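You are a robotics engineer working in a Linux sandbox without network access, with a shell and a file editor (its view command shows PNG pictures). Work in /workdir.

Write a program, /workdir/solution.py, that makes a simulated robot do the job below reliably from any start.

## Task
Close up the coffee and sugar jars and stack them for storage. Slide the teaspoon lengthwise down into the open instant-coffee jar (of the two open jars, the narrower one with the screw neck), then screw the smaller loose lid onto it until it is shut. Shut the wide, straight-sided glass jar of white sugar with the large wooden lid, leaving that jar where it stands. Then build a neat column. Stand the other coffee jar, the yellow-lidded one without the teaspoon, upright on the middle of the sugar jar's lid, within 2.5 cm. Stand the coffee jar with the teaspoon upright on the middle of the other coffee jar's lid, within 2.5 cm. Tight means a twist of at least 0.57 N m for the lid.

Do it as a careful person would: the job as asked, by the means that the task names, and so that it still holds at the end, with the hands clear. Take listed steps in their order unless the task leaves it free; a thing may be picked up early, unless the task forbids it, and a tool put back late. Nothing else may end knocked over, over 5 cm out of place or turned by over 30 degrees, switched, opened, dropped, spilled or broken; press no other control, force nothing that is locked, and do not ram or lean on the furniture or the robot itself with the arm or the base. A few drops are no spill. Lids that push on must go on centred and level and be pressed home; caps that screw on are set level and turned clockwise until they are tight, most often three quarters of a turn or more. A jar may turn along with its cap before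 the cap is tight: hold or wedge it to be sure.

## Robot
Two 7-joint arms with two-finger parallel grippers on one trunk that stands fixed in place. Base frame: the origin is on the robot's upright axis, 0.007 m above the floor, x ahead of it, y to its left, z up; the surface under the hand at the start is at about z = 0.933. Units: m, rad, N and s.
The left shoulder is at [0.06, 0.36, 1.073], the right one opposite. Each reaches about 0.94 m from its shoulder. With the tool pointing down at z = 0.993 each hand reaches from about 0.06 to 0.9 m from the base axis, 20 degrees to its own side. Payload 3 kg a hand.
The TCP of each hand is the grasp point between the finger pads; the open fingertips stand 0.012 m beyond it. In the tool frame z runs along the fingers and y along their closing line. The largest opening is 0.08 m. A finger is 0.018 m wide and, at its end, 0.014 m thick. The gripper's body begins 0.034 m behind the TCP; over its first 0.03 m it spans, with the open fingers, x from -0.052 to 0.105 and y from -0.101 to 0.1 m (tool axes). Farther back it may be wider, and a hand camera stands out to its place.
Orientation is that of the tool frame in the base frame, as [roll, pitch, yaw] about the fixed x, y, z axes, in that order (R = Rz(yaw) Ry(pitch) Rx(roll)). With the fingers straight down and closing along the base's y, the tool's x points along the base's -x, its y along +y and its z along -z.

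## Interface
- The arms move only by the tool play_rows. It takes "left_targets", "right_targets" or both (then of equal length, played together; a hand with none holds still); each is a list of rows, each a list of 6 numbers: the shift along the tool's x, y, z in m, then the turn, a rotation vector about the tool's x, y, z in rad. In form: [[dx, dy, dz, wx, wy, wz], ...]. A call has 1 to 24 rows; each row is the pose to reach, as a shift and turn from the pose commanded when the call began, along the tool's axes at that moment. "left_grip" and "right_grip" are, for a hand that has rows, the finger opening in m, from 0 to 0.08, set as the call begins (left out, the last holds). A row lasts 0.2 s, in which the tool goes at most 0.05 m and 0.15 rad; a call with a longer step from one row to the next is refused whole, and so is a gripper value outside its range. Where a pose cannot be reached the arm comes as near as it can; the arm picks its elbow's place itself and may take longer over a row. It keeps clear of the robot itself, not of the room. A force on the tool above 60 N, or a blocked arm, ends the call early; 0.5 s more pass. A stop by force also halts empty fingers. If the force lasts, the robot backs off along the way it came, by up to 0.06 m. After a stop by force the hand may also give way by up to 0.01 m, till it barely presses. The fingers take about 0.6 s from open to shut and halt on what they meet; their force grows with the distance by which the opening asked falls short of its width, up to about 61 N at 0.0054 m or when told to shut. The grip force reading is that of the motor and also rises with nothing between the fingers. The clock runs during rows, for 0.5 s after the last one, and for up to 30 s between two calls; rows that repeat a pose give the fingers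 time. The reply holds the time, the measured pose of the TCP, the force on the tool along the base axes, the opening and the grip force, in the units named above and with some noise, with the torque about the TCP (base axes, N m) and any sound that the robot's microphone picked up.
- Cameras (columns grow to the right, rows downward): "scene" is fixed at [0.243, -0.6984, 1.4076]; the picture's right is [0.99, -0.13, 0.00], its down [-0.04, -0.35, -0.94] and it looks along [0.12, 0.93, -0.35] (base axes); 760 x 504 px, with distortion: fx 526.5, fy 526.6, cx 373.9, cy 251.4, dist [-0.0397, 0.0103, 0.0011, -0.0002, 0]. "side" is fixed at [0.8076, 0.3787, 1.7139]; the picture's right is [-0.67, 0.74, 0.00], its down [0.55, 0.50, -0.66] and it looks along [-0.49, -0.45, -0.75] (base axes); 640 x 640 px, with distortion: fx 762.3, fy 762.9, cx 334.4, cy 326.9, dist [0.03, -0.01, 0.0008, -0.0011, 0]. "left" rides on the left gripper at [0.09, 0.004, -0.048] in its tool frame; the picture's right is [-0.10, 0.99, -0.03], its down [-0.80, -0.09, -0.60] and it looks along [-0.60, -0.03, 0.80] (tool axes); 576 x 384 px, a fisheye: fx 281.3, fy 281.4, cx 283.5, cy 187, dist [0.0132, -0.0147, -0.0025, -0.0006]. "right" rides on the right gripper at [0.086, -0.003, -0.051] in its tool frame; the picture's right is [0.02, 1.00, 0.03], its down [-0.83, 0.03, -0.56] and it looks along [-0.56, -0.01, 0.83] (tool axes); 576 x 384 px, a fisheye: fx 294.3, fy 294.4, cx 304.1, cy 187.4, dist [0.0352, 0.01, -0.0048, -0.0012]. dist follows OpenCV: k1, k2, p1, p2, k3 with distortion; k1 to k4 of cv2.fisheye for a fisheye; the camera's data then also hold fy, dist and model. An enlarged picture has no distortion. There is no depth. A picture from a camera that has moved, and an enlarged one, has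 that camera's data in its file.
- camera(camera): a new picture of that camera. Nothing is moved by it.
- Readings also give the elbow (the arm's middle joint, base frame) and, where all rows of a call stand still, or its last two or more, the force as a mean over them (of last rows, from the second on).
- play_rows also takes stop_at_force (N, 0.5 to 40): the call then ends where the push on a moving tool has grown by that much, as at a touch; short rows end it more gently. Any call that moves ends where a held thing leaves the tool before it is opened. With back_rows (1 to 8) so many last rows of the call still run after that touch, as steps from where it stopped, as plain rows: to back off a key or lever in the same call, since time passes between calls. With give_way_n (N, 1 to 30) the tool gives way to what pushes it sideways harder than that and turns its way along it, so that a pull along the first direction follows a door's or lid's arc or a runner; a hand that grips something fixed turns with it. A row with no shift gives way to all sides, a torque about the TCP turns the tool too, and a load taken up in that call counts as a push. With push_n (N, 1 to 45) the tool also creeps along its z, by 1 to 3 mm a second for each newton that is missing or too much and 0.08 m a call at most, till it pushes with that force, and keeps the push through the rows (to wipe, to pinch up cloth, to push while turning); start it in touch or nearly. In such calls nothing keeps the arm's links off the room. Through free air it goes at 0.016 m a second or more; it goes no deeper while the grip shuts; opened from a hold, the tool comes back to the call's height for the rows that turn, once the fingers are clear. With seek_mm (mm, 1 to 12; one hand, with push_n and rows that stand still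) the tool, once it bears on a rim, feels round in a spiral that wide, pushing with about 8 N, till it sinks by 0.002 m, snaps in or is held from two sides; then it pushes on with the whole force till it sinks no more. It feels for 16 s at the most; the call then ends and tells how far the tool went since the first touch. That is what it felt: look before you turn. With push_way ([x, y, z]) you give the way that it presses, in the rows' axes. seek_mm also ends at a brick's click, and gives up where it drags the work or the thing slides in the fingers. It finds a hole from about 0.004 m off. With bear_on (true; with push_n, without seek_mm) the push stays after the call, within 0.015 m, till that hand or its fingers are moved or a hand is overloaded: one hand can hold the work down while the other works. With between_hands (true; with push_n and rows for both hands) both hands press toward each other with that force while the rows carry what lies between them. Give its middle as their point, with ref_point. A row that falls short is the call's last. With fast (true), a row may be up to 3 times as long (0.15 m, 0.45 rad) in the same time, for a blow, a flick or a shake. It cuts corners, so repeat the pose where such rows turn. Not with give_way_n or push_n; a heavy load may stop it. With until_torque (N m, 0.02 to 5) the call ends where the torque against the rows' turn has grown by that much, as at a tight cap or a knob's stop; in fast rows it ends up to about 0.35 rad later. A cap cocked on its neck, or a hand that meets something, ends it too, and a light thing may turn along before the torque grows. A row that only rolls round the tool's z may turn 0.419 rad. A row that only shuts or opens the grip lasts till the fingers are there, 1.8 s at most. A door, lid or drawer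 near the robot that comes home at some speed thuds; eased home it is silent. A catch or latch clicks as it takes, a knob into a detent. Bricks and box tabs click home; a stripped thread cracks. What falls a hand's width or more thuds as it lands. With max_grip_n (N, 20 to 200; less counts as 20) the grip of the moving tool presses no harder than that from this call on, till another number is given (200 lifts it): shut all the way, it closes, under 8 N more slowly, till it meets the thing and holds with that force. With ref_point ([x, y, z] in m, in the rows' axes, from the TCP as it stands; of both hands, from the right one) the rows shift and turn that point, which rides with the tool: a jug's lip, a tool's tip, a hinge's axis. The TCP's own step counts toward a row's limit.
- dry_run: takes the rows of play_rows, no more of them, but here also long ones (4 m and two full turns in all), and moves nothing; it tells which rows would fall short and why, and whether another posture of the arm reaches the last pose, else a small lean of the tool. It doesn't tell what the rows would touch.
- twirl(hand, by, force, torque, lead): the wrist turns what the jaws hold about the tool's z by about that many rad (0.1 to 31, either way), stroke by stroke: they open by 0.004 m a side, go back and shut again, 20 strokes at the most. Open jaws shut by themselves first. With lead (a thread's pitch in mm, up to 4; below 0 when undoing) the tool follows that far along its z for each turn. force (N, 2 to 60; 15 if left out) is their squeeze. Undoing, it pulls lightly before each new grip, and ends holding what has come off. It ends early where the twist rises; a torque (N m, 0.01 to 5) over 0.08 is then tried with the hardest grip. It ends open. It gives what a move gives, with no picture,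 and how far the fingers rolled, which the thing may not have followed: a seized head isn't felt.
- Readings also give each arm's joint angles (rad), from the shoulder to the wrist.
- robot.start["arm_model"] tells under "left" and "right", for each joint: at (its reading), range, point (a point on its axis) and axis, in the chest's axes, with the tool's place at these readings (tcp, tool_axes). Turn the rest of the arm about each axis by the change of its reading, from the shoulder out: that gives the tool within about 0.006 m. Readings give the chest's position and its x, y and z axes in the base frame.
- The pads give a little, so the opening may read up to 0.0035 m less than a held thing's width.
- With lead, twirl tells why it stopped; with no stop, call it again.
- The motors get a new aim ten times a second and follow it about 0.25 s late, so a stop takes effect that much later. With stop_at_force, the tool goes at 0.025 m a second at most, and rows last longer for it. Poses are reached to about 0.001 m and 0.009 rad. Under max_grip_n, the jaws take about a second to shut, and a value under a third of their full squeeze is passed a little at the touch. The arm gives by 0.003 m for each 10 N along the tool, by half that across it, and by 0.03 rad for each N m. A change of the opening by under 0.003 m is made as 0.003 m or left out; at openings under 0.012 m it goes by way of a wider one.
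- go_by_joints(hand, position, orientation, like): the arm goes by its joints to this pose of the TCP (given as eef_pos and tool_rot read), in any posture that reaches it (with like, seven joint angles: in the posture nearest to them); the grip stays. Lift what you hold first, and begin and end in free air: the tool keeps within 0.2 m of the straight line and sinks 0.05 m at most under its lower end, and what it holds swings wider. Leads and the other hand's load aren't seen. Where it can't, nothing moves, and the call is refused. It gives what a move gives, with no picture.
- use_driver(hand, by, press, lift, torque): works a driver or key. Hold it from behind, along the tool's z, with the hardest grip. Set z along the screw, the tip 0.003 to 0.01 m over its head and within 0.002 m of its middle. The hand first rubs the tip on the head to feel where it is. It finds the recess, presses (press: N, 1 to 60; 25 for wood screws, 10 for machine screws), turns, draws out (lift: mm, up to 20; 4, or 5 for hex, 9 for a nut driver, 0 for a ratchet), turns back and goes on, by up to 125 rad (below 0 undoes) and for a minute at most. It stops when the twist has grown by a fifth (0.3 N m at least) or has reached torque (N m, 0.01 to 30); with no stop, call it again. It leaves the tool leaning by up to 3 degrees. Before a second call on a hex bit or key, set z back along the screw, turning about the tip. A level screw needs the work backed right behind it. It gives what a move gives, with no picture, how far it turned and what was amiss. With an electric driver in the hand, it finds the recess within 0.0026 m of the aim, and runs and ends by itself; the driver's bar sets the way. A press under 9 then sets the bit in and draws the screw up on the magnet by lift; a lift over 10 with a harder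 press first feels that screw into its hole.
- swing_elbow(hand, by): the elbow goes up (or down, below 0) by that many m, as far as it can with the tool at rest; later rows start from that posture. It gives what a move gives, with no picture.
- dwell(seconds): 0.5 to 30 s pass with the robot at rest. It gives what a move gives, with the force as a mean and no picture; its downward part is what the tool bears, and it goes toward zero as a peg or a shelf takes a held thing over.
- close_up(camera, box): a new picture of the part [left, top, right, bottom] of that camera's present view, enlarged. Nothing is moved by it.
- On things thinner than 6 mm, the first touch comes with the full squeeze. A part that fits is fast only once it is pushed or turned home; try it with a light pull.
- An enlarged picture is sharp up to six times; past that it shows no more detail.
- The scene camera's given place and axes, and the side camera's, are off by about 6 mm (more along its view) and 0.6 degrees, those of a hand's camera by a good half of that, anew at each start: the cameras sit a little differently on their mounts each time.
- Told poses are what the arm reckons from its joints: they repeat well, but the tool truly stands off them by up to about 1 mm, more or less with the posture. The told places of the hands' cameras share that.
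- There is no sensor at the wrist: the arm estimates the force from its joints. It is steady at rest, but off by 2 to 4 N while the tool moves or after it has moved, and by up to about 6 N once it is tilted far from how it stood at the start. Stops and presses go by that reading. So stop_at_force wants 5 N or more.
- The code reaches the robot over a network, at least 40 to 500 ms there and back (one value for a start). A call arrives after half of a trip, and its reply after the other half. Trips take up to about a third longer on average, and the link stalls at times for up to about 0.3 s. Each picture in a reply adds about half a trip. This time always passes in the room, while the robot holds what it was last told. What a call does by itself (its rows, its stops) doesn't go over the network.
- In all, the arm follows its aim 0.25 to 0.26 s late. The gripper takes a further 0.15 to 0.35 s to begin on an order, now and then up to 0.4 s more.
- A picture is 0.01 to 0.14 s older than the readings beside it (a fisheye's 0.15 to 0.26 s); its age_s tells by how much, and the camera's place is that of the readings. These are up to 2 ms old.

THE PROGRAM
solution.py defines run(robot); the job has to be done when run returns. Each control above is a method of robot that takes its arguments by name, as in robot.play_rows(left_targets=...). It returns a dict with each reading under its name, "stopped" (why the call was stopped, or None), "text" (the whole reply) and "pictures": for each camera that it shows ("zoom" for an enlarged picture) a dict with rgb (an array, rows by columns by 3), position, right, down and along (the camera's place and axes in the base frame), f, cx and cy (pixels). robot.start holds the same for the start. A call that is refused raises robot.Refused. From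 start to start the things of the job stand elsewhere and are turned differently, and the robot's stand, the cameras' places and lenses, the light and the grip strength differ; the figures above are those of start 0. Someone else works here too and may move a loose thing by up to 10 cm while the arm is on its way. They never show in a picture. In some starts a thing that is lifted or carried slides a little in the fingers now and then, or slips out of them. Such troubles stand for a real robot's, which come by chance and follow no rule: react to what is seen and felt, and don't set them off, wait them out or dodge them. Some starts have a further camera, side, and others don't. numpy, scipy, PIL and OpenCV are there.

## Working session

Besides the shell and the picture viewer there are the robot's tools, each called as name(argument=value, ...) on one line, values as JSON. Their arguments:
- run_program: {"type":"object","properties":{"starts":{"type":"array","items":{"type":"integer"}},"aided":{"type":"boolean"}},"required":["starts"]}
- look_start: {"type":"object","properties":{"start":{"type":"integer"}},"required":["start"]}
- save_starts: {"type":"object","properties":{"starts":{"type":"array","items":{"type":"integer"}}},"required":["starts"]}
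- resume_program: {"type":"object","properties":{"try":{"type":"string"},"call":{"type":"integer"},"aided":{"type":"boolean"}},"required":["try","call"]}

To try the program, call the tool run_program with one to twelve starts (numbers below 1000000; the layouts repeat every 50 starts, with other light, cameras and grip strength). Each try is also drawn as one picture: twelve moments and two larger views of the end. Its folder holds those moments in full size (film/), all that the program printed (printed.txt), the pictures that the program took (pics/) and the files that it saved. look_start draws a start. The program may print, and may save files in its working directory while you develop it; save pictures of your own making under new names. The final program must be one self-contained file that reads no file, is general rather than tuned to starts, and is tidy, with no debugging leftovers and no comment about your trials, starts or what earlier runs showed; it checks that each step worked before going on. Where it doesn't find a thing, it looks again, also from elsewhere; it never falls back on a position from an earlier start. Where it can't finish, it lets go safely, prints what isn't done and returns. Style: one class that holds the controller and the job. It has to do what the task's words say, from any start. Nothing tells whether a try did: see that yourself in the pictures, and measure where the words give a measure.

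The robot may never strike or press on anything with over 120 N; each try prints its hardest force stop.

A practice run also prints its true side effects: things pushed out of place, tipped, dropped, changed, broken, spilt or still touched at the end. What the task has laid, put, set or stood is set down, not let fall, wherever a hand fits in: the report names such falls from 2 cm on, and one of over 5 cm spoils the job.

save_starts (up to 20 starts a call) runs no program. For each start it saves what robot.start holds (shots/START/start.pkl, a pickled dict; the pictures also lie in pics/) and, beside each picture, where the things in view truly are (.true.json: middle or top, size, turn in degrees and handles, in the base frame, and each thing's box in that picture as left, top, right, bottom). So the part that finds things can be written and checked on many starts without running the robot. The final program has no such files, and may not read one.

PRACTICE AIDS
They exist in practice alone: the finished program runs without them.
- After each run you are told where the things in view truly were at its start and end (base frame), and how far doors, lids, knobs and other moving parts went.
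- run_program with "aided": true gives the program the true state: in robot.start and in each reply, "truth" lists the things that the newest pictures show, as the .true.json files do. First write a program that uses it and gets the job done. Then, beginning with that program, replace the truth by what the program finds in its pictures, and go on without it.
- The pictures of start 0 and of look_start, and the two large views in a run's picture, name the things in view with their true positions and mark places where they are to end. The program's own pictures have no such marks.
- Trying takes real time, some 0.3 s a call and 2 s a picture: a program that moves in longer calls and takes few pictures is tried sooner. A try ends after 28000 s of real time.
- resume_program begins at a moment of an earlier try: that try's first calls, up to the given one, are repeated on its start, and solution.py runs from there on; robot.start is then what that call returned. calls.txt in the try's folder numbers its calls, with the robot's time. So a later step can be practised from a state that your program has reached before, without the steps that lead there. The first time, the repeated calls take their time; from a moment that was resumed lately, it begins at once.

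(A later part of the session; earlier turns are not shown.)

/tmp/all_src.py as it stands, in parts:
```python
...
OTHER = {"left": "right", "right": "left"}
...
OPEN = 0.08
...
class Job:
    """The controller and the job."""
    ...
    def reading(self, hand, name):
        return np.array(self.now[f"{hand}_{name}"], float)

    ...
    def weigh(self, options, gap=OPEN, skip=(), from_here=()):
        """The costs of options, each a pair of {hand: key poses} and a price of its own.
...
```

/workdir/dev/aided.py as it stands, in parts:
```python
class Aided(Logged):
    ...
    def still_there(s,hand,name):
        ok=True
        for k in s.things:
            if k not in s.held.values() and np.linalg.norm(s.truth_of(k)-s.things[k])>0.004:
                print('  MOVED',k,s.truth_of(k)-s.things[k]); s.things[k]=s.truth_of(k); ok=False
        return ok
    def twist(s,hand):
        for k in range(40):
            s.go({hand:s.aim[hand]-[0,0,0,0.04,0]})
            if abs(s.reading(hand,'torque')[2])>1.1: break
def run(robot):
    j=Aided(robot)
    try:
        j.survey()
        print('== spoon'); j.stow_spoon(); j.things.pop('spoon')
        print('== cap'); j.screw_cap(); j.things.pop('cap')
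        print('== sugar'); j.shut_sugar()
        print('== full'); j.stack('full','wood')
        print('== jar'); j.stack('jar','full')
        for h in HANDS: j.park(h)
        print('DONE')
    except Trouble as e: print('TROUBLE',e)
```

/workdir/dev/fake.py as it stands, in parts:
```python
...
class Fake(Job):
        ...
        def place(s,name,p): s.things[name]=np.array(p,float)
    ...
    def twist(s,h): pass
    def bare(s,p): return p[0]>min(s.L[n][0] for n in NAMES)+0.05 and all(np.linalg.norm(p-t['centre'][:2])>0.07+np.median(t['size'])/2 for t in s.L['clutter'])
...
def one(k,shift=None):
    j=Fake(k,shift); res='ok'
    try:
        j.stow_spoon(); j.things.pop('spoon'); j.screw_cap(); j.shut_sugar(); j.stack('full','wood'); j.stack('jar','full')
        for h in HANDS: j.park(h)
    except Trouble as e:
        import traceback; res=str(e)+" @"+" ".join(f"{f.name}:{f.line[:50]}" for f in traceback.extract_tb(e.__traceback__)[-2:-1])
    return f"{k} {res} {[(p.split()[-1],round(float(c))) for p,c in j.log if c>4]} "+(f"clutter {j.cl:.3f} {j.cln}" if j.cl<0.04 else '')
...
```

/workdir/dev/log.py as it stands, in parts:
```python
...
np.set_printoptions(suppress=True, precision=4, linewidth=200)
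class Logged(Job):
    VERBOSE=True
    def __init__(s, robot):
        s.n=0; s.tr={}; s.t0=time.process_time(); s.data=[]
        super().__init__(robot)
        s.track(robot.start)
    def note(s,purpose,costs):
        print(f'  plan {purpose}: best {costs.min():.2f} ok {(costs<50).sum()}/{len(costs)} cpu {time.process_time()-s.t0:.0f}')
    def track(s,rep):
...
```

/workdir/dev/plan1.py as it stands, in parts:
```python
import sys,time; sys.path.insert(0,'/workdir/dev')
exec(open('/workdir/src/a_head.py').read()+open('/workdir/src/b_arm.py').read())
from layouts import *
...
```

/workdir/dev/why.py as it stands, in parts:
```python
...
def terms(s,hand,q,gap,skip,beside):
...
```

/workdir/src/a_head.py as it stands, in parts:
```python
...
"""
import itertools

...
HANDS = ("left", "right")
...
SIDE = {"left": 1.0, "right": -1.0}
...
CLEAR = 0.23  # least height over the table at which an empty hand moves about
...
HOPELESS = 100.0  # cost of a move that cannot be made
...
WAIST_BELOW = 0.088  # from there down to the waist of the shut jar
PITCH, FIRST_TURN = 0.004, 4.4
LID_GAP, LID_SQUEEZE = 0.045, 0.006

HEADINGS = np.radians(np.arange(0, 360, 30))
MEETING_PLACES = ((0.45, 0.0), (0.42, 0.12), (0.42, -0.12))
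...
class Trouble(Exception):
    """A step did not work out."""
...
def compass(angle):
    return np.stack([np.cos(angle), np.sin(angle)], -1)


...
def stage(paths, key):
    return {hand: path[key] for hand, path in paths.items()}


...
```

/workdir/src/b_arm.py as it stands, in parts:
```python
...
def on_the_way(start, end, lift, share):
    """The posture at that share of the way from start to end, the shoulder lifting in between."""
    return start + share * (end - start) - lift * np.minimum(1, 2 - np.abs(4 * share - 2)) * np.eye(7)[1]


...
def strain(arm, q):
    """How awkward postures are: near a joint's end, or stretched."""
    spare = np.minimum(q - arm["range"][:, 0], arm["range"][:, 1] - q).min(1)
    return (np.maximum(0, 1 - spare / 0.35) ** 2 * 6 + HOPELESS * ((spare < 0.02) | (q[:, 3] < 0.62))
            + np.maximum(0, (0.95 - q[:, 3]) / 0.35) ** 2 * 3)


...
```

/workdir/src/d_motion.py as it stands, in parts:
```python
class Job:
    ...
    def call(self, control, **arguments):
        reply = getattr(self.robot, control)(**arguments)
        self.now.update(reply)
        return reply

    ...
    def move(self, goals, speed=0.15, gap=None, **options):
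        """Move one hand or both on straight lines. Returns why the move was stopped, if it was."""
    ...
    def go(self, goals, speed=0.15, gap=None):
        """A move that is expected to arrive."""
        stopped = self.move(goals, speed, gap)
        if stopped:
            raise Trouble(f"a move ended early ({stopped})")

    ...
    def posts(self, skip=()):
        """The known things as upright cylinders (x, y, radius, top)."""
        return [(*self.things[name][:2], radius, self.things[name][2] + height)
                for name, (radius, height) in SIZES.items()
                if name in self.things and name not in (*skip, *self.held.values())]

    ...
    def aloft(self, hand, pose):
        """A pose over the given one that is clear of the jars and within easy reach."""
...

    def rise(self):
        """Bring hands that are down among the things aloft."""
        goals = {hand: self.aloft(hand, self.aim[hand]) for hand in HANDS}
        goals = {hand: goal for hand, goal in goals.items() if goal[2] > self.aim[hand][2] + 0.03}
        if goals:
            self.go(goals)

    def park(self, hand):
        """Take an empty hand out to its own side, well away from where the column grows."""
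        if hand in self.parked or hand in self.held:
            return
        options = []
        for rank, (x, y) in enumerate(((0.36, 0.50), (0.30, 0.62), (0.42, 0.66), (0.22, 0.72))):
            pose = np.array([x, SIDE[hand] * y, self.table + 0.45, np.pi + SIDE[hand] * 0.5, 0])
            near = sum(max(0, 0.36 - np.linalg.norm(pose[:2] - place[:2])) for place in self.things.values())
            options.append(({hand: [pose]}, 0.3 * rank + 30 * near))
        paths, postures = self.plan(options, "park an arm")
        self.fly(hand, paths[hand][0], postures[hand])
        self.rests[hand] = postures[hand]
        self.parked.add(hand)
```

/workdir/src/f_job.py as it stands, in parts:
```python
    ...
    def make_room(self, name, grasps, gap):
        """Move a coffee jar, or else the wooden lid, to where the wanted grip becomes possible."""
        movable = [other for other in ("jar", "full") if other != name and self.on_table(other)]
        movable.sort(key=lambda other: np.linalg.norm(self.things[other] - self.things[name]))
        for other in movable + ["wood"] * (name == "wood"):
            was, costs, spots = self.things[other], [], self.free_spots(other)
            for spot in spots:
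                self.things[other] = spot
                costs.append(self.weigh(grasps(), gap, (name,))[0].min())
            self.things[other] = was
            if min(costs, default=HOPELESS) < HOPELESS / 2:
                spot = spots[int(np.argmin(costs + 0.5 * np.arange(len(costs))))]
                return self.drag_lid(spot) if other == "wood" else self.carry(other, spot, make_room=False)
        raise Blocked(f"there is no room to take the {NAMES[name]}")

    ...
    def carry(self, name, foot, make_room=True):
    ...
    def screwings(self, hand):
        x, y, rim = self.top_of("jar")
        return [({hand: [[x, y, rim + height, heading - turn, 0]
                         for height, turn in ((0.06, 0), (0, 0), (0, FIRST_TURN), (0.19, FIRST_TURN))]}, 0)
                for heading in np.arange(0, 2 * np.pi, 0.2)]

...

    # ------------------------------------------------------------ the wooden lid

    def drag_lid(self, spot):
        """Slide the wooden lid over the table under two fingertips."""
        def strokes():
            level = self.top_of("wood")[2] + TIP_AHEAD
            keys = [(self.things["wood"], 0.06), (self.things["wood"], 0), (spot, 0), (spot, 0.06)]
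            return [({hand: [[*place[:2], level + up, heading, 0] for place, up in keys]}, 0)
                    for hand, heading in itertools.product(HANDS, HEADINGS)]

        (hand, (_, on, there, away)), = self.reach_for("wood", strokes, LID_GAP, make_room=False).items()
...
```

```bash
cd /workdir && cat > /tmp/t3.py <<'EOF'
import sys; sys.path.insert(0,'/workdir/dev'); K=int(sys.argv[1]); sys.argv=sys.argv[:1]
from why import *
import why
old2=Job.plan
def plan(s,options,purpose,*a,**k):
    try: return old2(s,options,purpose,*a,**k)
    except Trouble:
        costs,post=s.weigh(options,*a,**k); i=costs.argmin(); print(s.aim,s.parked,s.fixed_cameras)
        for h,q in post[i].items():
            now=s.reading(h,'joint angles'); print(now,q[0])
            for lift in (0,.25,.5):
                o=[]
                for sh in np.linspace(0,1,11):
                    qq=on_the_way(now,q[0],lift,sh)[None]; t=terms(s,h,qq,OPEN,(),s.rests.get(OTHER[h])); m=min(t,key=t.get); o.append(f'{m}{t[m]*1000:.0f}/{strain(s.arms[h],qq)[0]:.0f}')
                print(lift,o)
        raise
Job.plan=plan
print(one(K))
EOF
OMP_NUM_THREADS=1 python3 /tmp/t3.py 11
```

```text
FAIL park an arm {'jar': [0.7, -0.26], 'full': [0.7, -0.26], 'sugar': [0.7, -0.26], 'wood': [0.7, -0.26]} {}
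   right {'flight?': 4}
{'left': array([0.36  , 0.5   , 1.389 , 3.6416, 0.    ]), 'right': array([ 0.6413, -0.2752,  1.4936,  0.3472,  1.1345])} {'left'} [[-0.133   0.8514  1.5028]
 [ 0.7566  0.4098  1.8797]]
[-1.7263  0.6275  2.2286  1.7686 -0.7285  0.6485 -2.8864] [-1.749  -0.4026  0.4049  1.6068  0.1641  1.9037 -0.8194]
0 ['jar45/0', 'jar-8/0', 'jar32/0', 'jar125/0', 'jar195/0', 'table216/0', 'table217/0', 'table217/0', 'table214/0', 'table210/0', 'table205/0']
0.25 ['jar45/0', 'jar-17/0', 'jar-30/0', 'jar49/0', 'jar127/0', 'jar170/0', 'table213/0', 'table208/0', 'table205/0', 'table205/0', 'table205/0']
0.5 ['jar45/0', 'jar-23/0', 'jar-31/0', 'jar-21/0', 'jar40/0', 'jar103/0', 'jar141/0', 'jar185/0', 'table190/0', 'table198/0', 'table205/0']
11 no clear way to park an arm @plan:try: return old(s,options,purpose,gap,skip,from_he [('lid', 10), ('jar', 6), ('arm', 57)] 
```

```bash
cd /workdir && python3 - <<'EOF'
s=open('src/d_motion.py').read()
a=s.index("    def rise(self):"); b=s.index("    def park(self")
s=s[:a]+'''    def rise(self):
        """Bring hands that are down among the things aloft, and away from the column."""
        goals = {hand: self.aloft(hand, self.aim[hand]) for hand in HANDS}
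        goals = {hand: goal for hand, goal in goals.items() if goal[2] > self.aim[hand][2] + 0.03}
        if goals:
            self.go(goals)
        for hand, (x, y, _, top) in itertools.product(HANDS, self.posts()):
            here = self.aim[hand]
            if top > self.table + CLEAR and np.linalg.norm(here[:2] - [x, y]) < 0.17:
                ends = [np.r_[[x, y] + 0.22 * compass(way), here[2:]] for way in HEADINGS]
                options = [({hand: [here, end]}, 10 * np.linalg.norm(end[:2] - [0.25, SIDE[hand] * 0.5]))
                           for end in ends]
                self.go(stage(self.plan(options, "leave the column", from_here=(hand,))[0], 1), 0.12)

'''+s[b:]
open('src/d_motion.py','w').write(s)
s=open('src/f_job.py').read()
s=s.replace('''            if min(costs, default=HOPELESS) < HOPELESS / 2:
                spot = spots[int(np.argmin(costs + 0.5 * np.arange(len(costs))))]
                return self.drag_lid(spot) if other == "wood" else self.carry(other, spot, make_room=False)
''','''            for i in np.argsort(costs + 0.5 * np.arange(len(costs))):
                if costs[i] < HOPELESS / 2:
                    with contextlib.suppress(Blocked):
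                        return self.drag_lid(spots[i]) if other == "wood" else self.carry(other, spots[i], False)
''')
s=s.replace('''            return [({hand: [[*place[:2], level + up, heading, 0] for place, up in keys]}, 0)
                    for hand, heading in itertools.product(HANDS, HEADINGS)]
''','''            return [({hand: [[*place[:2], level + up, heading, 0] for place, up in keys]}, 0)
                    for hand, heading in itertools.product(HANDS, FINE_HEADINGS)]
''').replace("np.arange(0, 2 * np.pi, 0.2)","FINE_HEADINGS")
s=s.replace('''    # ------------------------------------------------------------ the wooden lid
''','''    def twist(self, hand):
        """Turn the cap against the other hand until both feel that it is tight."""
        def torque():
            self.call("dwell", seconds=0.6)
            return (self.reading(hand, "torque")[2] - self.reading(OTHER[hand], "torque")[2]) / 2

        def turn(angle, speed, **options):
            return self.move({hand: self.aim[hand] - [0, 0, PITCH * angle / (2 * np.pi), angle, 0]}, speed, **options)

        slack = torque()
        turn(1.3, 0.025, until_torque=0.35)
        for _ in range(12):
            print("torque", torque() - slack)
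            if torque() - slack > TIGHT:
                return
            turn(0.012, 0.025)
        raise Trouble("the cap did not become tight")

    # ------------------------------------------------------------ the wooden lid
''')
open('src/f_job.py','w').write(s)
s=open('src/a_head.py').read()
s=s.replace("import itertools","import contextlib\nimport itertools").replace("HEADINGS = np.radians(np.arange(0, 360, 30))","HEADINGS, FINE_HEADINGS = (np.radians(np.arange(0, 360, step)) for step in (30, 12))").replace("PITCH, FIRST_TURN = 0.004, 4.4","PITCH, FIRST_TURN, TIGHT = 0.004, 4.4, 0.9")
open('src/a_head.py','w').write(s)
s=open('dev/aided.py').read()
s=s[:s.index("    def twist(s,hand):")]+"    def bare(s,p): return p[0]>0.3\n"+s[s.index("def run(robot):"):]
s=s.replace("[p,p]","[p]").replace("; j.things.pop('cap')","").replace("        for h in HANDS: j.park(h)\n        print('DONE')","        j.rise()\n        for h in HANDS: j.park(h)\n        say('DONE')").replace("print('TROUBLE',e)","say('TROUBLE',j.n,e)").replace("print('  MOVED',k","say('  MOVED',s.n,k")
open('dev/aided.py','w').write(s)
s=open('dev/log.py').read()
s=s.replace("class Logged(Job):","""_print=print; _log=open('log.txt','w')
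def print(*a): _print(*a,file=_log,flush=True)
def say(*a): _print(*a); print(*a)
class Logged(Job):""")
open('dev/log.py','w').write(s)
EOF
cat src/[a-f]_*.py dev/log.py dev/aided.py > solution.py; OMP_NUM_THREADS=1 python3 dev/fake.py 11 15
```

```text
11 ok [('lid', 10), ('jar', 7)] 
15 ok [('lid', 101), ('ROOM-wood', 99), ('lid', 100), ('lid', 100), ('lid', 100), ('lid', 8), ('lid', 4)] 
```

run_program(starts=[1,2,3,5,10,11,13,29], aided=true)

```text
start 1: the program ran to its end; ended at 29 s after 15 calls; force stops 0; side effects: none; picture: runs/011_start1/film.png
truly, at the start (base frame, m): teaspoon middle [0.31, -0.087, 0.944], turned -22.0 degrees; coffee jar top [0.374, 0.085, 0.941], turned -93.0 degrees; coffee jar middle [0.374, 0.085, 1.018], turned -93.0 degrees; glass storage jar middle [0.546, -0.233, 1.019], turned -1.0 degrees; coffee jar middle [0.543, -0.032, 1.018], turned -102.0 degrees; lid middle [0.323, -0.188, 0.95], turned -93.0 degrees; lid middle [0.543, -0.032, 1.09], turned -102.0 degrees; lid middle [0.556, 0.155, 0.95], turned -95.0 degrees
truly, at the end (base frame, m): teaspoon middle [0.243, -0.059, 0.941], turned -24.0 degrees; coffee jar top [0.374, 0.085, 0.941], turned -93.0 degrees; coffee jar middle [0.374, 0.085, 1.018], turned -93.0 degrees; glass storage jar middle [0.546, -0.233, 1.019], turned -1.0 degrees; coffee jar middle [0.543, -0.032, 1.018], turned -102.0 degrees; lid middle [0.323, -0.188, 0.95], turned -93.0 degrees; lid middle [0.543, -0.032, 1.09], turned -102.0 degrees; lid middle [0.556, 0.155, 0.95], turned -95.0 degrees
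truly, parts that move: spray bottle trigger turns from 0 (shut) to 20 (open) degrees: -0 at the start, -0 to -0 on the way, -0 at the end
TROUBLE 15 a move ended early (stopped in row 6 (right hand): the held thing left the tool; the commanded pose is now the measured one)

start 2: the program ran to its end; ended at 128 s after 60 calls; force stops 0; side effects: coffee jar/cap is still touched; picture: runs/011_start2/film.png
truly, at the start (base frame, m): teaspoon middle [0.346, -0.034, 0.947], turned 9.0 degrees; coffee jar top [0.311, 0.105, 0.944], turned 133.0 degrees; coffee jar middle [0.311, 0.105, 1.022], turned 133.0 degrees; glass storage jar middle [0.569, -0.115, 1.022], turned -86.0 degrees; coffee jar middle [0.527, 0.034, 1.022], turned 0.0 degrees; lid middle [0.343, -0.189, 0.953], turned -91.0 degrees; lid middle [0.527, 0.034, 1.094], turned 0.0 degrees; spray bottle trigger middle [0.797, -0.462, 1.165], turned to -0.0 degrees (shut 0.0, open 20.0); saucer middle [0.588, -0.311, 0.951], turned -55.0 degrees
truly, at the end (base frame, m): teaspoon middle [0.447, 0.0, 1.249], turned -151.0 degrees; coffee jar top [0.451, 0.0, 1.185], turned 1.0 degrees; coffee jar middle [0.45, 0.0, 1.263], turned 1.0 degrees; glass storage jar middle [0.569, -0.115, 1.022], turned -86.0 degrees; coffee jar middle [0.527, 0.034, 1.022], turned 0.0 degrees; lid middle [0.343, -0.189, 0.953], turned -91.0 degrees; lid middle [0.527, 0.034, 1.094], turned 0.0 degrees; lid middle [0.45, 0.0, 1.335], turned -106.0 degrees
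truly, parts that move: spray bottle trigger turns from 0 (shut) to 20 (open) degrees: -0 at the start, -0 to -0 on the way, -0 at the end
TROUBLE 60 the right arm found no way to its pose

start 3: the program ran to its end; ended at 187 s after 98 calls; force stops 0; side effects: coffee jar is still touched; coffee jar/cap is still touched; picture: runs/011_start3/film.png
truly, at the start (base frame, m): teaspoon middle [0.399, 0.013, 0.951], turned 131.0 degrees; coffee jar top [0.316, 0.193, 0.948], turned -125.0 degrees; coffee jar middle [0.316, 0.193, 1.026], turned -125.0 degrees; glass storage jar middle [0.545, -0.123, 1.026], turned 121.0 degrees; coffee jar middle [0.715, 0.198, 1.026], turned -164.0 degrees; lid middle [0.423, -0.189, 0.957], turned -89.0 degrees; lid middle [0.715, 0.198, 1.098], turned -164.0 degrees; lid middle [0.595, 0.204, 0.957], turned -81.0 degrees
truly, at the end (base frame, m): teaspoon middle [0.418, -0.123, 1.252], turned -139.0 degrees; coffee jar top [0.421, -0.121, 1.189], turned 8.0 degrees; coffee jar middle [0.42, -0.12, 1.266], turned 8.0 degrees; glass storage jar middle [0.545, -0.123, 1.026], turned 121.0 degrees; coffee jar middle [0.715, 0.198, 1.026], turned -164.0 degrees; lid middle [0.423, -0.189, 0.957], turned -89.0 degrees; lid middle [0.715, 0.198, 1.098], turned -164.0 degrees; lid middle [0.419, -0.12, 1.339], turned -170.0 degrees
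truly, parts that move: spray bottle trigger turns from 0 (shut) to 20 (open) degrees: -0 at the start, -0 to -0 on the way, -0 at the end
TROUBLE 98 the cap did not become tight

start 5: the program ran to its end; ended at 134 s after 62 calls; force stops 0; side effects: coffee jar/cap is still touched; picture: runs/011_start5/film.png
truly, at the start (base frame, m): teaspoon middle [0.322, 0.064, 0.949], turned -75.0 degrees; coffee jar top [0.407, 0.081, 0.946], turned 81.0 degrees; coffee jar middle [0.407, 0.081, 1.024], turned 81.0 degrees; glass storage jar middle [0.426, -0.167, 1.024], turned 22.0 degrees; coffee jar middle [0.543, -0.091, 1.024], turned -178.0 degrees; lid middle [0.289, -0.224, 0.955], turned -91.0 degrees; lid middle [0.543, -0.091, 1.096], turned -178.0 degrees; lid middle [0.519, 0.14, 0.955], turned -94.0 degrees
truly, at the end (base frame, m): teaspoon middle [0.444, -0.005, 1.25], turned -76.0 degrees; coffee jar top [0.45, 0.001, 1.187], turned -92.0 degrees; coffee jar middle [0.449, 0.0, 1.264], turned -92.0 degrees; glass storage jar middle [0.426, -0.167, 1.024], turned 22.0 degrees; coffee jar middle [0.543, -0.091, 1.024], turned -178.0 degrees; lid middle [0.289, -0.224, 0.955], turned -91.0 degrees; lid middle [0.543, -0.091, 1.096], turned -178.0 degrees; lid middle [0.449, 0.0, 1.337], turned -163.0 degrees
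truly, parts that move: spray bottle trigger turns from 0 (shut) to 20 (open) degrees: -0 at the start, -0 to -0 on the way, -0 at the end
TROUBLE 62 the right arm found no way to its pose

start 10: the program ran to its end; ended at 26 s after 14 calls; force stops 0; side effects: none; picture: runs/011_start10/film.png
truly, at the start (base frame, m): teaspoon middle [0.34, 0.041, 0.937], turned 138.0 degrees; coffee jar top [0.31, 0.204, 0.934], turned 37.0 degrees; coffee jar middle [0.31, 0.204, 1.011], turned 37.0 degrees; glass storage jar middle [0.362, -0.267, 1.012], turned 98.0 degrees; coffee jar middle [0.487, -0.04, 1.011], turned 36.0 degrees; lid middle [0.249, -0.128, 0.943], turned -91.0 degrees; lid middle [0.487, -0.04, 1.083], turned 36.0 degrees; lid middle [0.446, 0.268, 0.943], turned -87.0 degrees
truly, at the end (base frame, m): teaspoon middle [0.346, 0.031, 0.937], turned 136.0 degrees; coffee jar top [0.31, 0.204, 0.934], turned 37.0 degrees; coffee jar middle [0.31, 0.204, 1.011], turned 37.0 degrees; glass storage jar middle [0.362, -0.267, 1.012], turned 98.0 degrees; coffee jar middle [0.487, -0.04, 1.011], turned 36.0 degrees; lid middle [0.249, -0.128, 0.943], turned -91.0 degrees; lid middle [0.487, -0.04, 1.083], turned 36.0 degrees; lid middle [0.446, 0.268, 0.943], turned -87.0 degrees; saucer middle [0.553, -0.29, 0.94], turned -115.0 degrees
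truly, parts that move: spray bottle trigger turns from 0 (shut) to 20 (open) degrees: -0 at the start, -0 to -0 on the way, -0 at the end
TROUBLE 14 a move ended early (stopped in row 5 (right hand): the held thing left the tool; the commanded pose is now the measured one)

start 11: the program ran to its end; ended at 249 s after 111 calls; force stops 0; side effects: the hand isn't clear of jar; picture: runs/011_start11/film.png
truly, at the start (base frame, m): teaspoon middle [0.537, -0.001, 0.946], turned -28.0 degrees; coffee jar top [0.612, 0.175, 0.943], turned -125.0 degrees; coffee jar middle [0.612, 0.175, 1.021], turned -125.0 degrees; glass storage jar middle [0.697, -0.255, 1.021], turned 123.0 degrees; coffee jar middle [0.801, 0.097, 1.021], turned -91.0 degrees; lid middle [0.597, -0.122, 0.952], turned -79.0 degrees; lid middle [0.801, 0.097, 1.093], turned -91.0 degrees
truly, at the end (base frame, m): teaspoon middle [0.601, 0.176, 1.007], turned 90.0 degrees; coffee jar top [0.602, 0.172, 0.943], turned 27.0 degrees; coffee jar middle [0.602, 0.172, 1.021], turned 27.0 degrees; glass storage jar middle [0.697, -0.255, 1.021], turned 123.0 degrees; coffee jar middle [0.801, 0.097, 1.021], turned -91.0 degrees; lid middle [0.653, -0.162, 0.952], turned 24.0 degrees; lid middle [0.801, 0.097, 1.093], turned -91.0 degrees; enamel mug middle [0.721, -0.46, 0.979], turned -91.0 degrees; saucer middle [0.885, -0.272, 0.95], turned -122.0 degrees; spray bottle trigger middle [1.057, -0.395, 1.165], turned to -0.0 degrees (shut 0.0, open 20.0); spray bottle middle [1.074, -0.43, 1.075], turned -64.0 degrees; lid middle [0.602, 0.172, 1.093], turned 59.0 degrees
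truly, parts that move: spray bottle trigger turns from 0 (shut) to 20 (open) degrees: -0 at the start, -0 to -0 on the way, -0 at the end
  MOVED 87 jar [-0.01  -0.003  0.   ]
TROUBLE 111 nothing was felt under the right hand (None)

start 13: the program ran to its end; ended at 352 s after 140 calls; force stops 0; side effects: none; picture: runs/011_start13/film.png
truly, at the start (base frame, m): teaspoon middle [0.495, 0.128, 0.947], turned -141.0 degrees; coffee jar top [0.637, 0.04, 0.944], turned -56.0 degrees; coffee jar middle [0.637, 0.04, 1.021], turned -56.0 degrees; glass storage jar middle [0.734, -0.232, 1.022], turned 46.0 degrees; coffee jar middle [0.687, -0.084, 1.021], turned -149.0 degrees; lid middle [0.515, -0.241, 0.953], turned -88.0 degrees; lid middle [0.687, -0.084, 1.093], turned -149.0 degrees
truly, at the end (base frame, m): teaspoon middle [0.72, -0.217, 1.357], turned -156.0 degrees; coffee jar top [0.728, -0.224, 1.295], turned 164.0 degrees; coffee jar middle [0.722, -0.217, 1.372], turned 164.0 degrees; glass storage jar middle [0.734, -0.232, 1.022], turned 46.0 degrees; coffee jar middle [0.725, -0.224, 1.205], turned -154.0 degrees; lid middle [0.734, -0.233, 1.112], turned -90.0 degrees; lid middle [0.72, -0.218, 1.277], turned -154.0 degrees
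truly, parts that move: spray bottle trigger turns from 0 (shut) to 20 (open) degrees: -0 at the start, -0 to -0 on the way, -0 at the end
DONE

start 29: the program ran to its end; ended at 95 s after 44 calls; force stops 0; side effects: coffee jar/cap is still touched; picture: runs/011_start29/film.png
truly, at the start (base frame, m): teaspoon middle [0.297, 0.029, 0.952], turned -8.0 degrees; coffee jar top [0.269, 0.121, 0.948], turned -54.0 degrees; coffee jar middle [0.269, 0.121, 1.026], turned -54.0 degrees; glass storage jar middle [0.498, -0.097, 1.026], turned 128.0 degrees; coffee jar middle [0.553, 0.094, 1.026], turned -45.0 degrees; lid middle [0.331, -0.099, 0.957], turned -82.0 degrees; lid middle [0.553, 0.094, 1.098], turned -45.0 degrees; lid middle [0.515, 0.287, 0.957], turned -94.0 degrees
truly, at the end (base frame, m): teaspoon middle [0.257, 0.126, 1.018], turned -26.0 degrees; coffee jar top [0.269, 0.12, 0.948], turned -53.0 degrees; coffee jar middle [0.269, 0.12, 1.026], turned -53.0 degrees; glass storage jar middle [0.498, -0.097, 1.026], turned 128.0 degrees; coffee jar middle [0.553, 0.094, 1.026], turned -45.0 degrees; lid middle [0.331, -0.099, 0.957], turned -82.0 degrees; lid middle [0.553, 0.094, 1.098], turned -45.0 degrees; lid middle [0.269, 0.12, 1.12], turned -70.0 degrees; enamel mug middle [0.37, -0.481, 0.984], turned -70.0 degrees
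truly, parts that move: spray bottle trigger turns from 0 (shut) to 20 (open) degrees: -0 at the start, -0 to -0 on the way, -0 at the end
TROUBLE 44 the cap did not drop onto the neck
```

```bash
cd /workdir && for s in 1 10; do echo "--- $s"; sed -n '/== spoon/,$p' runs/011_start$s/log.txt | cut -c1-135; done; echo --- 2; tail -5 runs/011_start2/log.txt | cut -c1-520; echo --- 29; sed -n '/^2[5-9] /,$p' runs/011_start29/log.txt | cut -c1-135 | tail -32
```

```text
--- 1
== spoon
  plan take the teaspoon: best 2.21 ok 110/140 cpu 1
7 12s go_by_ r [ 0.2912 -0.0789  1.2374] h321 t0 F[ 1.3 -0.2  1.6] Tz -0.21 g 0.0801  
8 14s play_r r [ 0.2914 -0.0791  1.2374] h-39 t0 F[ 1.3 -0.2  1.6] Tz -0.23 g 0.035  
9 17s play_r r [ 0.291  -0.0795  1.0088] h-39 t0 F[0.1 0.7 0.7] Tz -0.07 g 0.035  
10 19s play_r r [ 0.2916 -0.079   0.9605] h-39 t0 F[0.2 0.4 1.2] Tz -0.11 g 0.035  
11 22s play_r r [ 0.2917 -0.0794  0.9493] h-39 t0 F[0.3 0.6 1.1] Tz -0.1 g 0.035 STOP stopped in row 7 (right hand): the force on the t
  felt table 0.00029999999999996696
12 22s play_r r [ 0.2917 -0.0795  0.9503] h-39 t0 F[-0.3  0.  -0.1] Tz -0.11 g 0.035  
13 25s play_r r [ 0.2916 -0.0796  0.9502] h-39 t0 F[-0.2 -0.3  0.6] Tz -0.14 g 0.002  
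      ~ spoon [ 0.309 -0.09   0.948] yaw -29 tilt 91 z [0.927 0.97 ] in r [20. -3.  2.]
14 27s play_r r [ 0.2908 -0.0797  1.009 ] h-39 t0 F[ 0.7  0.2 -0.8] Tz -0.18 g 0.002  
      ~ spoon [ 0.308 -0.09   1.007] yaw -29 tilt 91 z [0.985 1.028] in r [20. -3.  2.]
15 29s play_r r [ 0.2916 -0.0795  1.1322] h-39 t0 F[0.8 0.3 0.4] Tz -0.05 g 0.0 STOP stopped in row 6 (right hand): the held thing left
      ~ spoon [ 0.243 -0.058  0.941] yaw -24 tilt 6 z [0.928 0.954]
TROUBLE 15 a move ended early (stopped in row 6 (right hand): the held thing left the tool; the commanded pose is now the measured one)
--- 10
== spoon
  plan take the teaspoon: best 0.26 ok 79/140 cpu 1
7 12s go_by_ r [0.3546 0.0272 1.2297] h138 t0 F[-1.8 -1.4  1.7] Tz 0.18 g 0.0801  
8 13s play_r r [0.3547 0.027  1.2299] h138 t0 F[-2.2 -1.8  1. ] Tz 0.17 g 0.0354  
9 17s play_r r [0.3553 0.0272 1.0017] h138 t0 F[-0.1 -0.3  2.4] Tz 0.17 g 0.0354  
10 19s play_r r [0.3548 0.0273 0.9535] h138 t0 F[-0.8 -0.5  2.5] Tz 0.18 g 0.0354  
11 21s play_r r [0.3552 0.0276 0.9421] h138 t0 F[-1.4 -0.1  3. ] Tz 0.17 g 0.0354 STOP stopped in row 8 (right hand): the force on the 
  felt table 9.999999999998899e-05
12 22s play_r r [0.3553 0.0276 0.9432] h138 t0 F[-1.5  0.1  2.4] Tz 0.12 g 0.0354  
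13 24s play_r r [0.3553 0.0275 0.9433] h138 t0 F[-1.5  0.2  2.5] Tz 0.12 g 0.0062  
14 26s play_r r [0.3545 0.027  0.9798] h138 t0 F[ 0.6 -0.1  1.9] Tz -0.08 g 0.0 STOP stopped in row 5 (right hand): the held thing left
      ~ spoon [0.346 0.031 0.937] yaw 136 tilt 13 z [0.927 0.948] in r [ 9. -3. 43.]
TROUBLE 14 a move ended early (stopped in row 5 (right hand): the held thing left the tool; the commanded pose is now the measured one)
--- 2
      ~ spoon [0.447 0.    1.249] yaw -151 tilt 67 z [1.181 1.316] in l [ 3. -0. 90.]
      ~ jar [0.451 0.    1.263] yaw 1 tilt 1 z [1.181 1.345] in l [-1. -0. 76.]
      ~ cap [0.45  0.    1.335] yaw -106 tilt 1 z [1.322 1.349] in l [ 0. -0.  4.]
60 go_by_joints REFUSED it found no way there; nothing moved {'hand': 'right', 'position': [0.1754873506058745, -0.1591230375254459, 1.4975561025157385], 'like': [0.7908016894527093, -1.0913414974975868, 0.4847986570325204, 2.2419922577836044, -1.0333843771564701, 1.4926065436176699, 1.3366461910396898], 'orientation': [2.0423683834876036, 1.452111643147847, 1.7578810948496113]}
TROUBLE 60 the right arm found no way to its pose
--- 29
30 64s play_r l [0.2693 0.1209 1.095 ] h150 t-0 F[-0.9 -1.2  2.3] Tz 0.16 g 0.0087  
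      ~ spoon [0.267 0.122 1.031] yaw 150 tilt 94 z [0.961 1.101] in l [ 3. -0. 64.]
31 65s play_r l [0.2693 0.1205 1.0976] h150 t-0 F[-2.2 -1.1  6.2] Tz 0.11 g 0.012  
      ~ spoon [0.27  0.121 1.018] yaw 158 tilt 95 z [0.948 1.088] in l [ 0.  1. 80.]
      ~ jar [0.269 0.12  1.026] yaw -54 tilt 0 z [0.944 1.108] in l [ 0. -1. 72.]
32 68s play_r l [0.2692 0.121  1.1567] h150 t-0 F[-1.  -1.1  1.2] Tz 0.31 g 0.0137  
      ~ spoon [0.257 0.126 1.018] yaw -29 tilt 84 z [0.948 1.088]
      ~ jar [0.269 0.12  1.026] yaw -53 tilt 0 z [0.944 1.107]
== cap
33 70s play_r l [0.269  0.1216 1.2435] h150 t-0 F[-0.8 -0.5  2. ] Tz 0.15 g 0.0137  
  plan take the screw cap: best 0.38 ok 30/60 cpu 2
34 72s go_by_ l [0.5154 0.2878 1.2439] h180 t0 F[-0.9  0.1  1. ] Tz 0.22 g 0.0137  
35 74s play_r l [0.5151 0.2874 1.2439] h180 t0 F[-0.1 -0.2  1.6] Tz 0.19 g 0.0798  
36 78s play_r l [0.5154 0.2868 1.0316] h180 t0 F[-0.9 -0.6  2.3] Tz 0.29 g 0.0798  
37 80s play_r l [0.5153 0.2873 0.9619] h180 t0 F[ 0.3 -0.9  1.5] Tz 0.15 g 0.0798  
38 82s play_r l [0.5153 0.2873 0.962 ] h180 t0 F[ 0.3 -0.9  1.4] Tz 0.15 g 0.0655  
      ~ cap [0.515 0.287 0.958] yaw -94 tilt 0 z [0.945 0.971] in l [ 0. -0.  4.]
39 84s play_r l [0.5151 0.2871 1.0321] h180 t0 F[-0.3 -0.8  0.4] Tz 0.22 g 0.0655  
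      ~ cap [0.515 0.287 1.028] yaw -94 tilt 0 z [1.015 1.041] in l [ 0. -0.  4.]
40 87s play_r l [0.5145 0.2871 1.2437] h180 t0 F[-1.1 -0.5  2.3] Tz 0.13 g 0.0655  
      ~ cap [0.514 0.287 1.239] yaw -94 tilt 0 z [1.226 1.253] in l [ 0. -0.  5.]
  plan screw the cap on: best 0.08 ok 13/30 cpu 2
41 89s go_by_ l [0.2682 0.1201 1.2435] h204 t0 F[-0.6 -1.   2.6] Tz 0.23 g 0.0655  
      ~ cap [0.268 0.12  1.239] yaw -70 tilt 0 z [1.226 1.252] in l [ 0. -0.  5.]
42 91s play_r l [0.2696 0.1197 1.1668] h204 t0 F[ 0.5 -2.   1.4] Tz 0.2 g 0.0655  
      ~ cap [0.269 0.12  1.162] yaw -70 tilt 0 z [1.149 1.175] in l [0. 1. 5.]
43 93s play_r l [0.269  0.1197 1.1351] h204 t0 F[ 0.3 -1.4  2. ] Tz 0.16 g 0.0655  
      ~ cap [0.269 0.12  1.131] yaw -70 tilt 0 z [1.118 1.144] in l [-0.  0.  4.]
44 95s play_r l [0.269  0.1197 1.1243] h204 t0 F[-0.1  0.   0.8] Tz 0.17 g 0.0655 STOP stopped in row 7 (left hand): the force on the t
      ~ spoon [0.257 0.126 1.018] yaw -26 tilt 84 z [0.948 1.088] in l [  8.  10. 106.]
      ~ cap [0.269 0.12  1.12 ] yaw -70 tilt 0 z [1.107 1.133] in l [-0.  0.  4.]
TROUBLE 44 the cap did not drop onto the neck
```

```bash
cd /workdir && echo --- 3; sed -n '/plan screw/,$p' runs/011_start3/log.txt | grep -v "spoon\|dwell" | cut -c1-112 | awk 'NR<42 || NR>80' | uniq; echo --- 2; sed -n '/plan hold/,$p' runs/011_start2/log.txt | grep -v "~" | cut -c1-200; echo --- 5; sed -n '/plan hold/,$p' runs/011_start5/log.txt | grep -v "~" | cut -c1-200
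```

```text
--- 3
  plan screw the cap on: best 0.11 ok 13/30 cpu 3
43 90s go_by_ l [0.3156 0.1919 1.2443] h180 t0 F[-1.6 -0.4  0. ] Tz 0.12 g 0.0648  
      ~ cap [0.315 0.191 1.24 ] yaw -45 tilt 0 z [1.226 1.253] in l [ 1. -1.  4.]
44 92s play_r l [0.3159 0.1918 1.1665] h180 t-0 F[-1.2 -1.3  0.6] Tz 0.26 g 0.0648  
      ~ cap [0.316 0.191 1.162] yaw -45 tilt 0 z [1.149 1.175] in l [-0. -1.  5.]
45 94s play_r l [0.3159 0.1915 1.1355] h180 t-0 F[0.7 1.2 0.1] Tz 0.2 g 0.0648  
      ~ cap [0.316 0.191 1.131] yaw -45 tilt 0 z [1.118 1.144] in l [-0. -0.  5.]
46 97s play_r l [0.3163 0.1917 1.1053] h180 t0 F[ 1.  -0.3  1. ] Tz 0.12 g 0.0648 STOP stopped in row 13 (left h
      ~ jar [0.316 0.191 1.026] yaw -126 tilt 0 z [0.944 1.107] in l [ 0. -0. 79.]
      ~ cap [0.316 0.191 1.101] yaw -45 tilt 0 z [1.088 1.114] in l [ 0. -1.  4.]
47 98s play_r l [0.3164 0.1916 1.1053] h180 t-0 F[0.6 0.3 7.3] Tz 0.09 g 0.0648  
48 102s play_r l [0.316  0.1916 1.1048] h96 t0 F[0.5 2.  6.7] Tz 0.21 g 0.0648  
      ~ jar [0.316 0.192 1.026] yaw -159 tilt 0 z [0.944 1.107] in l [ 0.  0. 79.]
      ~ cap [0.315 0.191 1.1  ] yaw -129 tilt 0 z [1.087 1.113] in l [-1. -1.  5.]
49 105s play_r l [0.3165 0.1912 1.1039] h6 t0 F[1.2 1.8 9.9] Tz 0.1 g 0.0648  
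      ~ jar [0.316 0.191 1.026] yaw 175 tilt 0 z [0.944 1.107] in l [-1.  1. 78.]
      ~ cap [0.316 0.191 1.099] yaw 141 tilt 0 z [1.086 1.112] in l [-1.  0.  5.]
50 108s play_r l [0.3163 0.1915 1.1031] h-72 t0 F[1.7 0.1 8. ] Tz 0.07 g 0.0648  
      ~ jar [0.316 0.192 1.026] yaw 158 tilt 0 z [0.944 1.107] in l [-1.  1. 77.]
      ~ cap [0.316 0.192 1.099] yaw 63 tilt 0 z [1.086 1.112] in l [-1.  0.  4.]
51 110s play_r l [0.316  0.1922 1.137 ] h-72 t-0 F[-1.2  1.2 -4.1] Tz 0.16 g 0.0648  
      ~ jar [0.315 0.193 1.06 ] yaw 158 tilt 1 z [0.977 1.142] in l [-1.  1. 77.]
      ~ cap [0.315 0.192 1.133] yaw 63 tilt 1 z [1.119 1.146] in l [-0.  1.  4.]
52 112s play_r l [0.316  0.1921 1.2971] h-72 t-0 F[-0.5  0.8 -3.9] Tz 0.06 g 0.0648  
      ~ jar [0.315 0.192 1.22 ] yaw 158 tilt 1 z [1.137 1.302] in l [-0.  1. 77.]
      ~ cap [0.316 0.192 1.293] yaw 63 tilt 1 z [1.279 1.306] in l [0. 0. 4.]
  plan hold the jar with both hands: best -0.53 ok 32/60 cpu 3
53 117s play_r l [0.3692 0.0316 1.3216] h37 t-0 F[-1.8  1.2 -3.3] Tz 0.06 g 0.0648  
      ~ jar [0.369 0.03  1.244] yaw -93 tilt 1 z [1.162 1.326] in l [-1.  1. 78.]
      ~ cap [0.369 0.031 1.317] yaw 171 tilt 1 z [1.304 1.331] in l [-1.  0.  5.]
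54 121s play_r l [ 0.4202 -0.12    1.344 ] h140 t-0 F[ 0.   0.5 -3.3] Tz 0.2 g 0.0645  
      ~ jar [ 0.42  -0.12   1.266] yaw 9 tilt 1 z [1.184 1.348] in l [ 0. -0. 78.]
      ~ cap [ 0.42  -0.12   1.339] yaw -87 tilt 1 z [1.326 1.353] in l [ 0. -0.  5.]
55 125s go_by_ r [ 0.5327 -0.2145  1.2563] h320 t-90 F[ 3.1 -1.6 -4.1] Tz 0.47 g 0.0135  
      ~ cap [ 0.419 -0.12   1.339] yaw -86 tilt 1 z [1.326 1.353] in l [ 1. -0.  5.]
56 128s play_r r [ 0.4258 -0.1245  1.2557] h320 t-90 F[ 2.2 -1.6 -3. ] Tz 0.5 g 0.0799  
      ~ cap [ 0.419 -0.121  1.339] yaw -87 tilt 1 z [1.326 1.353] in l [-0. -1.  5.] in r [-83.   1.   8.]
57 130s play_r r [ 0.426  -0.1246  1.2556] h320 t-90 F[ 2.1 -1.4 -2.9] Tz 0.52 g 0.074  
      ~ cap [ 0.42  -0.121  1.339] yaw -87 tilt 1 z [1.326 1.353] in l [-1. -1.  5.] in r [-83.   1.   7.]
59 136s play_r l [ 0.4201 -0.1204  1.3439] h122 t0 F[-0.7  0.3 -2.8] Tz 0.18 g 0.0645 | r [ 0.4262 -0.1248  1.25
      ~ cap [ 0.42  -0.121  1.339] yaw -105 tilt 1 z [1.326 1.353] in l [-0. -0.  5.] in r [-83.   1.   7.]
      ~ jar [ 0.42  -0.12   1.267] yaw 8 tilt 1 z [1.184 1.349] in l [-0. -0. 76.] in r [-11.  -0.   8.]
      ~ cap [ 0.419 -0.12   1.339] yaw -167 tilt 1 z [1.325 1.352] in l [-1. -1.  4.] in r [-83.   1.   8.]
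torque 0.27
86 175s play_r l [ 0.4204 -0.12    1.3432] h60 t0 F[-1.7  0.6 -3. ] Tz 0.33 g 0.0645 | r [ 0.4258 -0.1253  1.255
      ~ jar [ 0.42  -0.121  1.267] yaw 8 tilt 1 z [1.185 1.349] in l [-1.  0. 76.] in r [-11.   1.   7.]
      ~ cap [ 0.42  -0.12   1.339] yaw -167 tilt 1 z [1.325 1.352] in l [-0. -0.  4.] in r [-83.  -0.   8.]
      ~ jar [ 0.42  -0.121  1.267] yaw 8 tilt 0 z [1.185 1.348] in l [-1.  0. 76.] in r [-11.   1.   7.]
torque 0.15500000000000003
89 178s play_r l [ 0.4202 -0.1197  1.3431] h59 t0 F[-2.6  1.  -2.7] Tz 0.39 g 0.0645 | r [ 0.4256 -0.1252  1.255
      ~ jar [ 0.42  -0.12   1.266] yaw 8 tilt 1 z [1.184 1.348] in l [-1. -0. 77.] in r [-10.  -0.   8.]
      ~ cap [ 0.419 -0.12   1.339] yaw -168 tilt 1 z [1.325 1.352] in l [-1. -1.  4.] in r [-83.   0.   8.]
      ~ jar [ 0.42  -0.12   1.267] yaw 8 tilt 1 z [1.184 1.349] in l [-0. -0. 76.] in r [-11.  -0.   8.]
torque 0.225
92 181s play_r l [ 0.4202 -0.1195  1.3432] h59 t0 F[-1.4  1.6 -1.5] Tz 0.31 g 0.0645 | r [ 0.4256 -0.1249  1.255
      ~ cap [ 0.419 -0.12   1.339] yaw -169 tilt 1 z [1.325 1.352] in l [-1. -1.  4.] in r [-83.   1.   8.]
torque 0.2
95 184s play_r l [ 0.4201 -0.1195  1.3434] h58 t0 F[ 2.2 -0.1 -2.8] Tz 0.34 g 0.0645 | r [ 0.4257 -0.1251  1.255
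torque 0.17500000000000002
98 187s play_r l [ 0.4202 -0.1197  1.3433] h57 t0 F[ 0.5  2.1 -2.4] Tz 0.34 g 0.0645 | r [ 0.4257 -0.1252  1.255
      ~ jar [ 0.42  -0.12   1.266] yaw 8 tilt 1 z [1.184 1.349] in l [-1. -0. 77.] in r [-10.  -0.   8.]
      ~ cap [ 0.419 -0.12   1.339] yaw -170 tilt 1 z [1.325 1.352] in l [-1. -1.  4.] in r [-83.   0.   8.]
TROUBLE 98 the cap did not become tight
--- 2
  plan hold the jar with both hands: best -0.53 ok 31/60 cpu 3
52 115s play_r l [0.3813 0.0526 1.3167] h66 t0 F[-0.8 -1.3 -4.7] Tz 0.05 g 0.0647  
53 120s play_r l [ 0.4501 -0.0001  1.3396] h181 t-0 F[ 0.7 -0.3 -4.7] Tz 0.22 g 0.0647  
54 125s go_by_ r [ 0.2314 -0.3905  1.5297] h138 t-51 F[-1.2  1.3 -1. ] Tz -0.04 g 0.035  
55 go_by_joints REFUSED it found no way there; nothing moved {'hand': 'right', 'position': [0.2560232108181133, -0.25149662802614836, 1.5185247453349229], 'like': [-0.3731983105472907, -1.378341497497
56 go_by_joints REFUSED it found no way there; nothing moved {'hand': 'right', 'position': [0.1966352235289539, -0.29426356803667986, 1.5391885553553148], 'like': [1.1694008447263546, -0.9931707487487
57 126s go_by_ r [ 0.2162 -0.35    1.538 ] h143 t-61 F[-2.8  1.  -2. ] Tz 0.19 g 0.035  
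58 127s go_by_ r [ 0.197  -0.2941  1.5392] h150 t-71 F[-3.1  2.6 -2.3] Tz 0.11 g 0.035  
59 128s go_by_ r [ 0.181  -0.2287  1.5266] h157 t-80 F[-2.7  0.9 -1. ] Tz 0.4 g 0.035  
60 go_by_joints REFUSED it found no way there; nothing moved {'hand': 'right', 'position': [0.1754873506058745, -0.1591230375254459, 1.4975561025157385], 'like': [0.7908016894527093, -1.09134149749758
TROUBLE 60 the right arm found no way to its pose
--- 5
  plan hold the jar with both hands: best -0.39 ok 30/60 cpu 2
54 122s play_r l [0.4284 0.0402 1.3187] h85 t0 F[-0.9  0.7 -4.2] Tz -0.06 g 0.0651  
55 126s play_r l [ 0.4499 -0.0001  1.3421] h182 t0 F[ 0.   1.  -4.1] Tz 0.11 g 0.0651  
56 130s go_by_ r [ 0.2311 -0.3902  1.5317] h138 t-52 F[ 0.6  1.  -2.8] Tz -0.53 g 0.0066  
57 go_by_joints REFUSED it found no way there; nothing moved {'hand': 'right', 'position': [0.2553850082418967, -0.25296429633837025, 1.5213003516721875], 'like': [-0.37496792231317533, -1.38604787234
58 go_by_joints REFUSED it found no way there; nothing moved {'hand': 'right', 'position': [0.19937636327134922, -0.2934197392553535, 1.539984974006964], 'like': [1.1672660388434122, -0.99402393617028
59 132s go_by_ r [ 0.2173 -0.349   1.5395] h143 t-61 F[-1.8  0.9 -1. ] Tz -0.49 g 0.0066  
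60 133s go_by_ r [ 0.1995 -0.2932  1.5404] h150 t-71 F[-2.6  1.7 -0.1] Tz -0.44 g 0.0066  
61 134s go_by_ r [ 0.1847 -0.2277  1.5266] h157 t-80 F[-4.7  0.6 -0.5] Tz -0.3 g 0.0066  
62 go_by_joints REFUSED it found no way there; nothing moved {'hand': 'right', 'position': [0.1791084658737876, -0.15848963698822782, 1.4970372665856462], 'like': [0.7895320776868247, -1.0980478723405
TROUBLE 62 the right arm found no way to its pose
```

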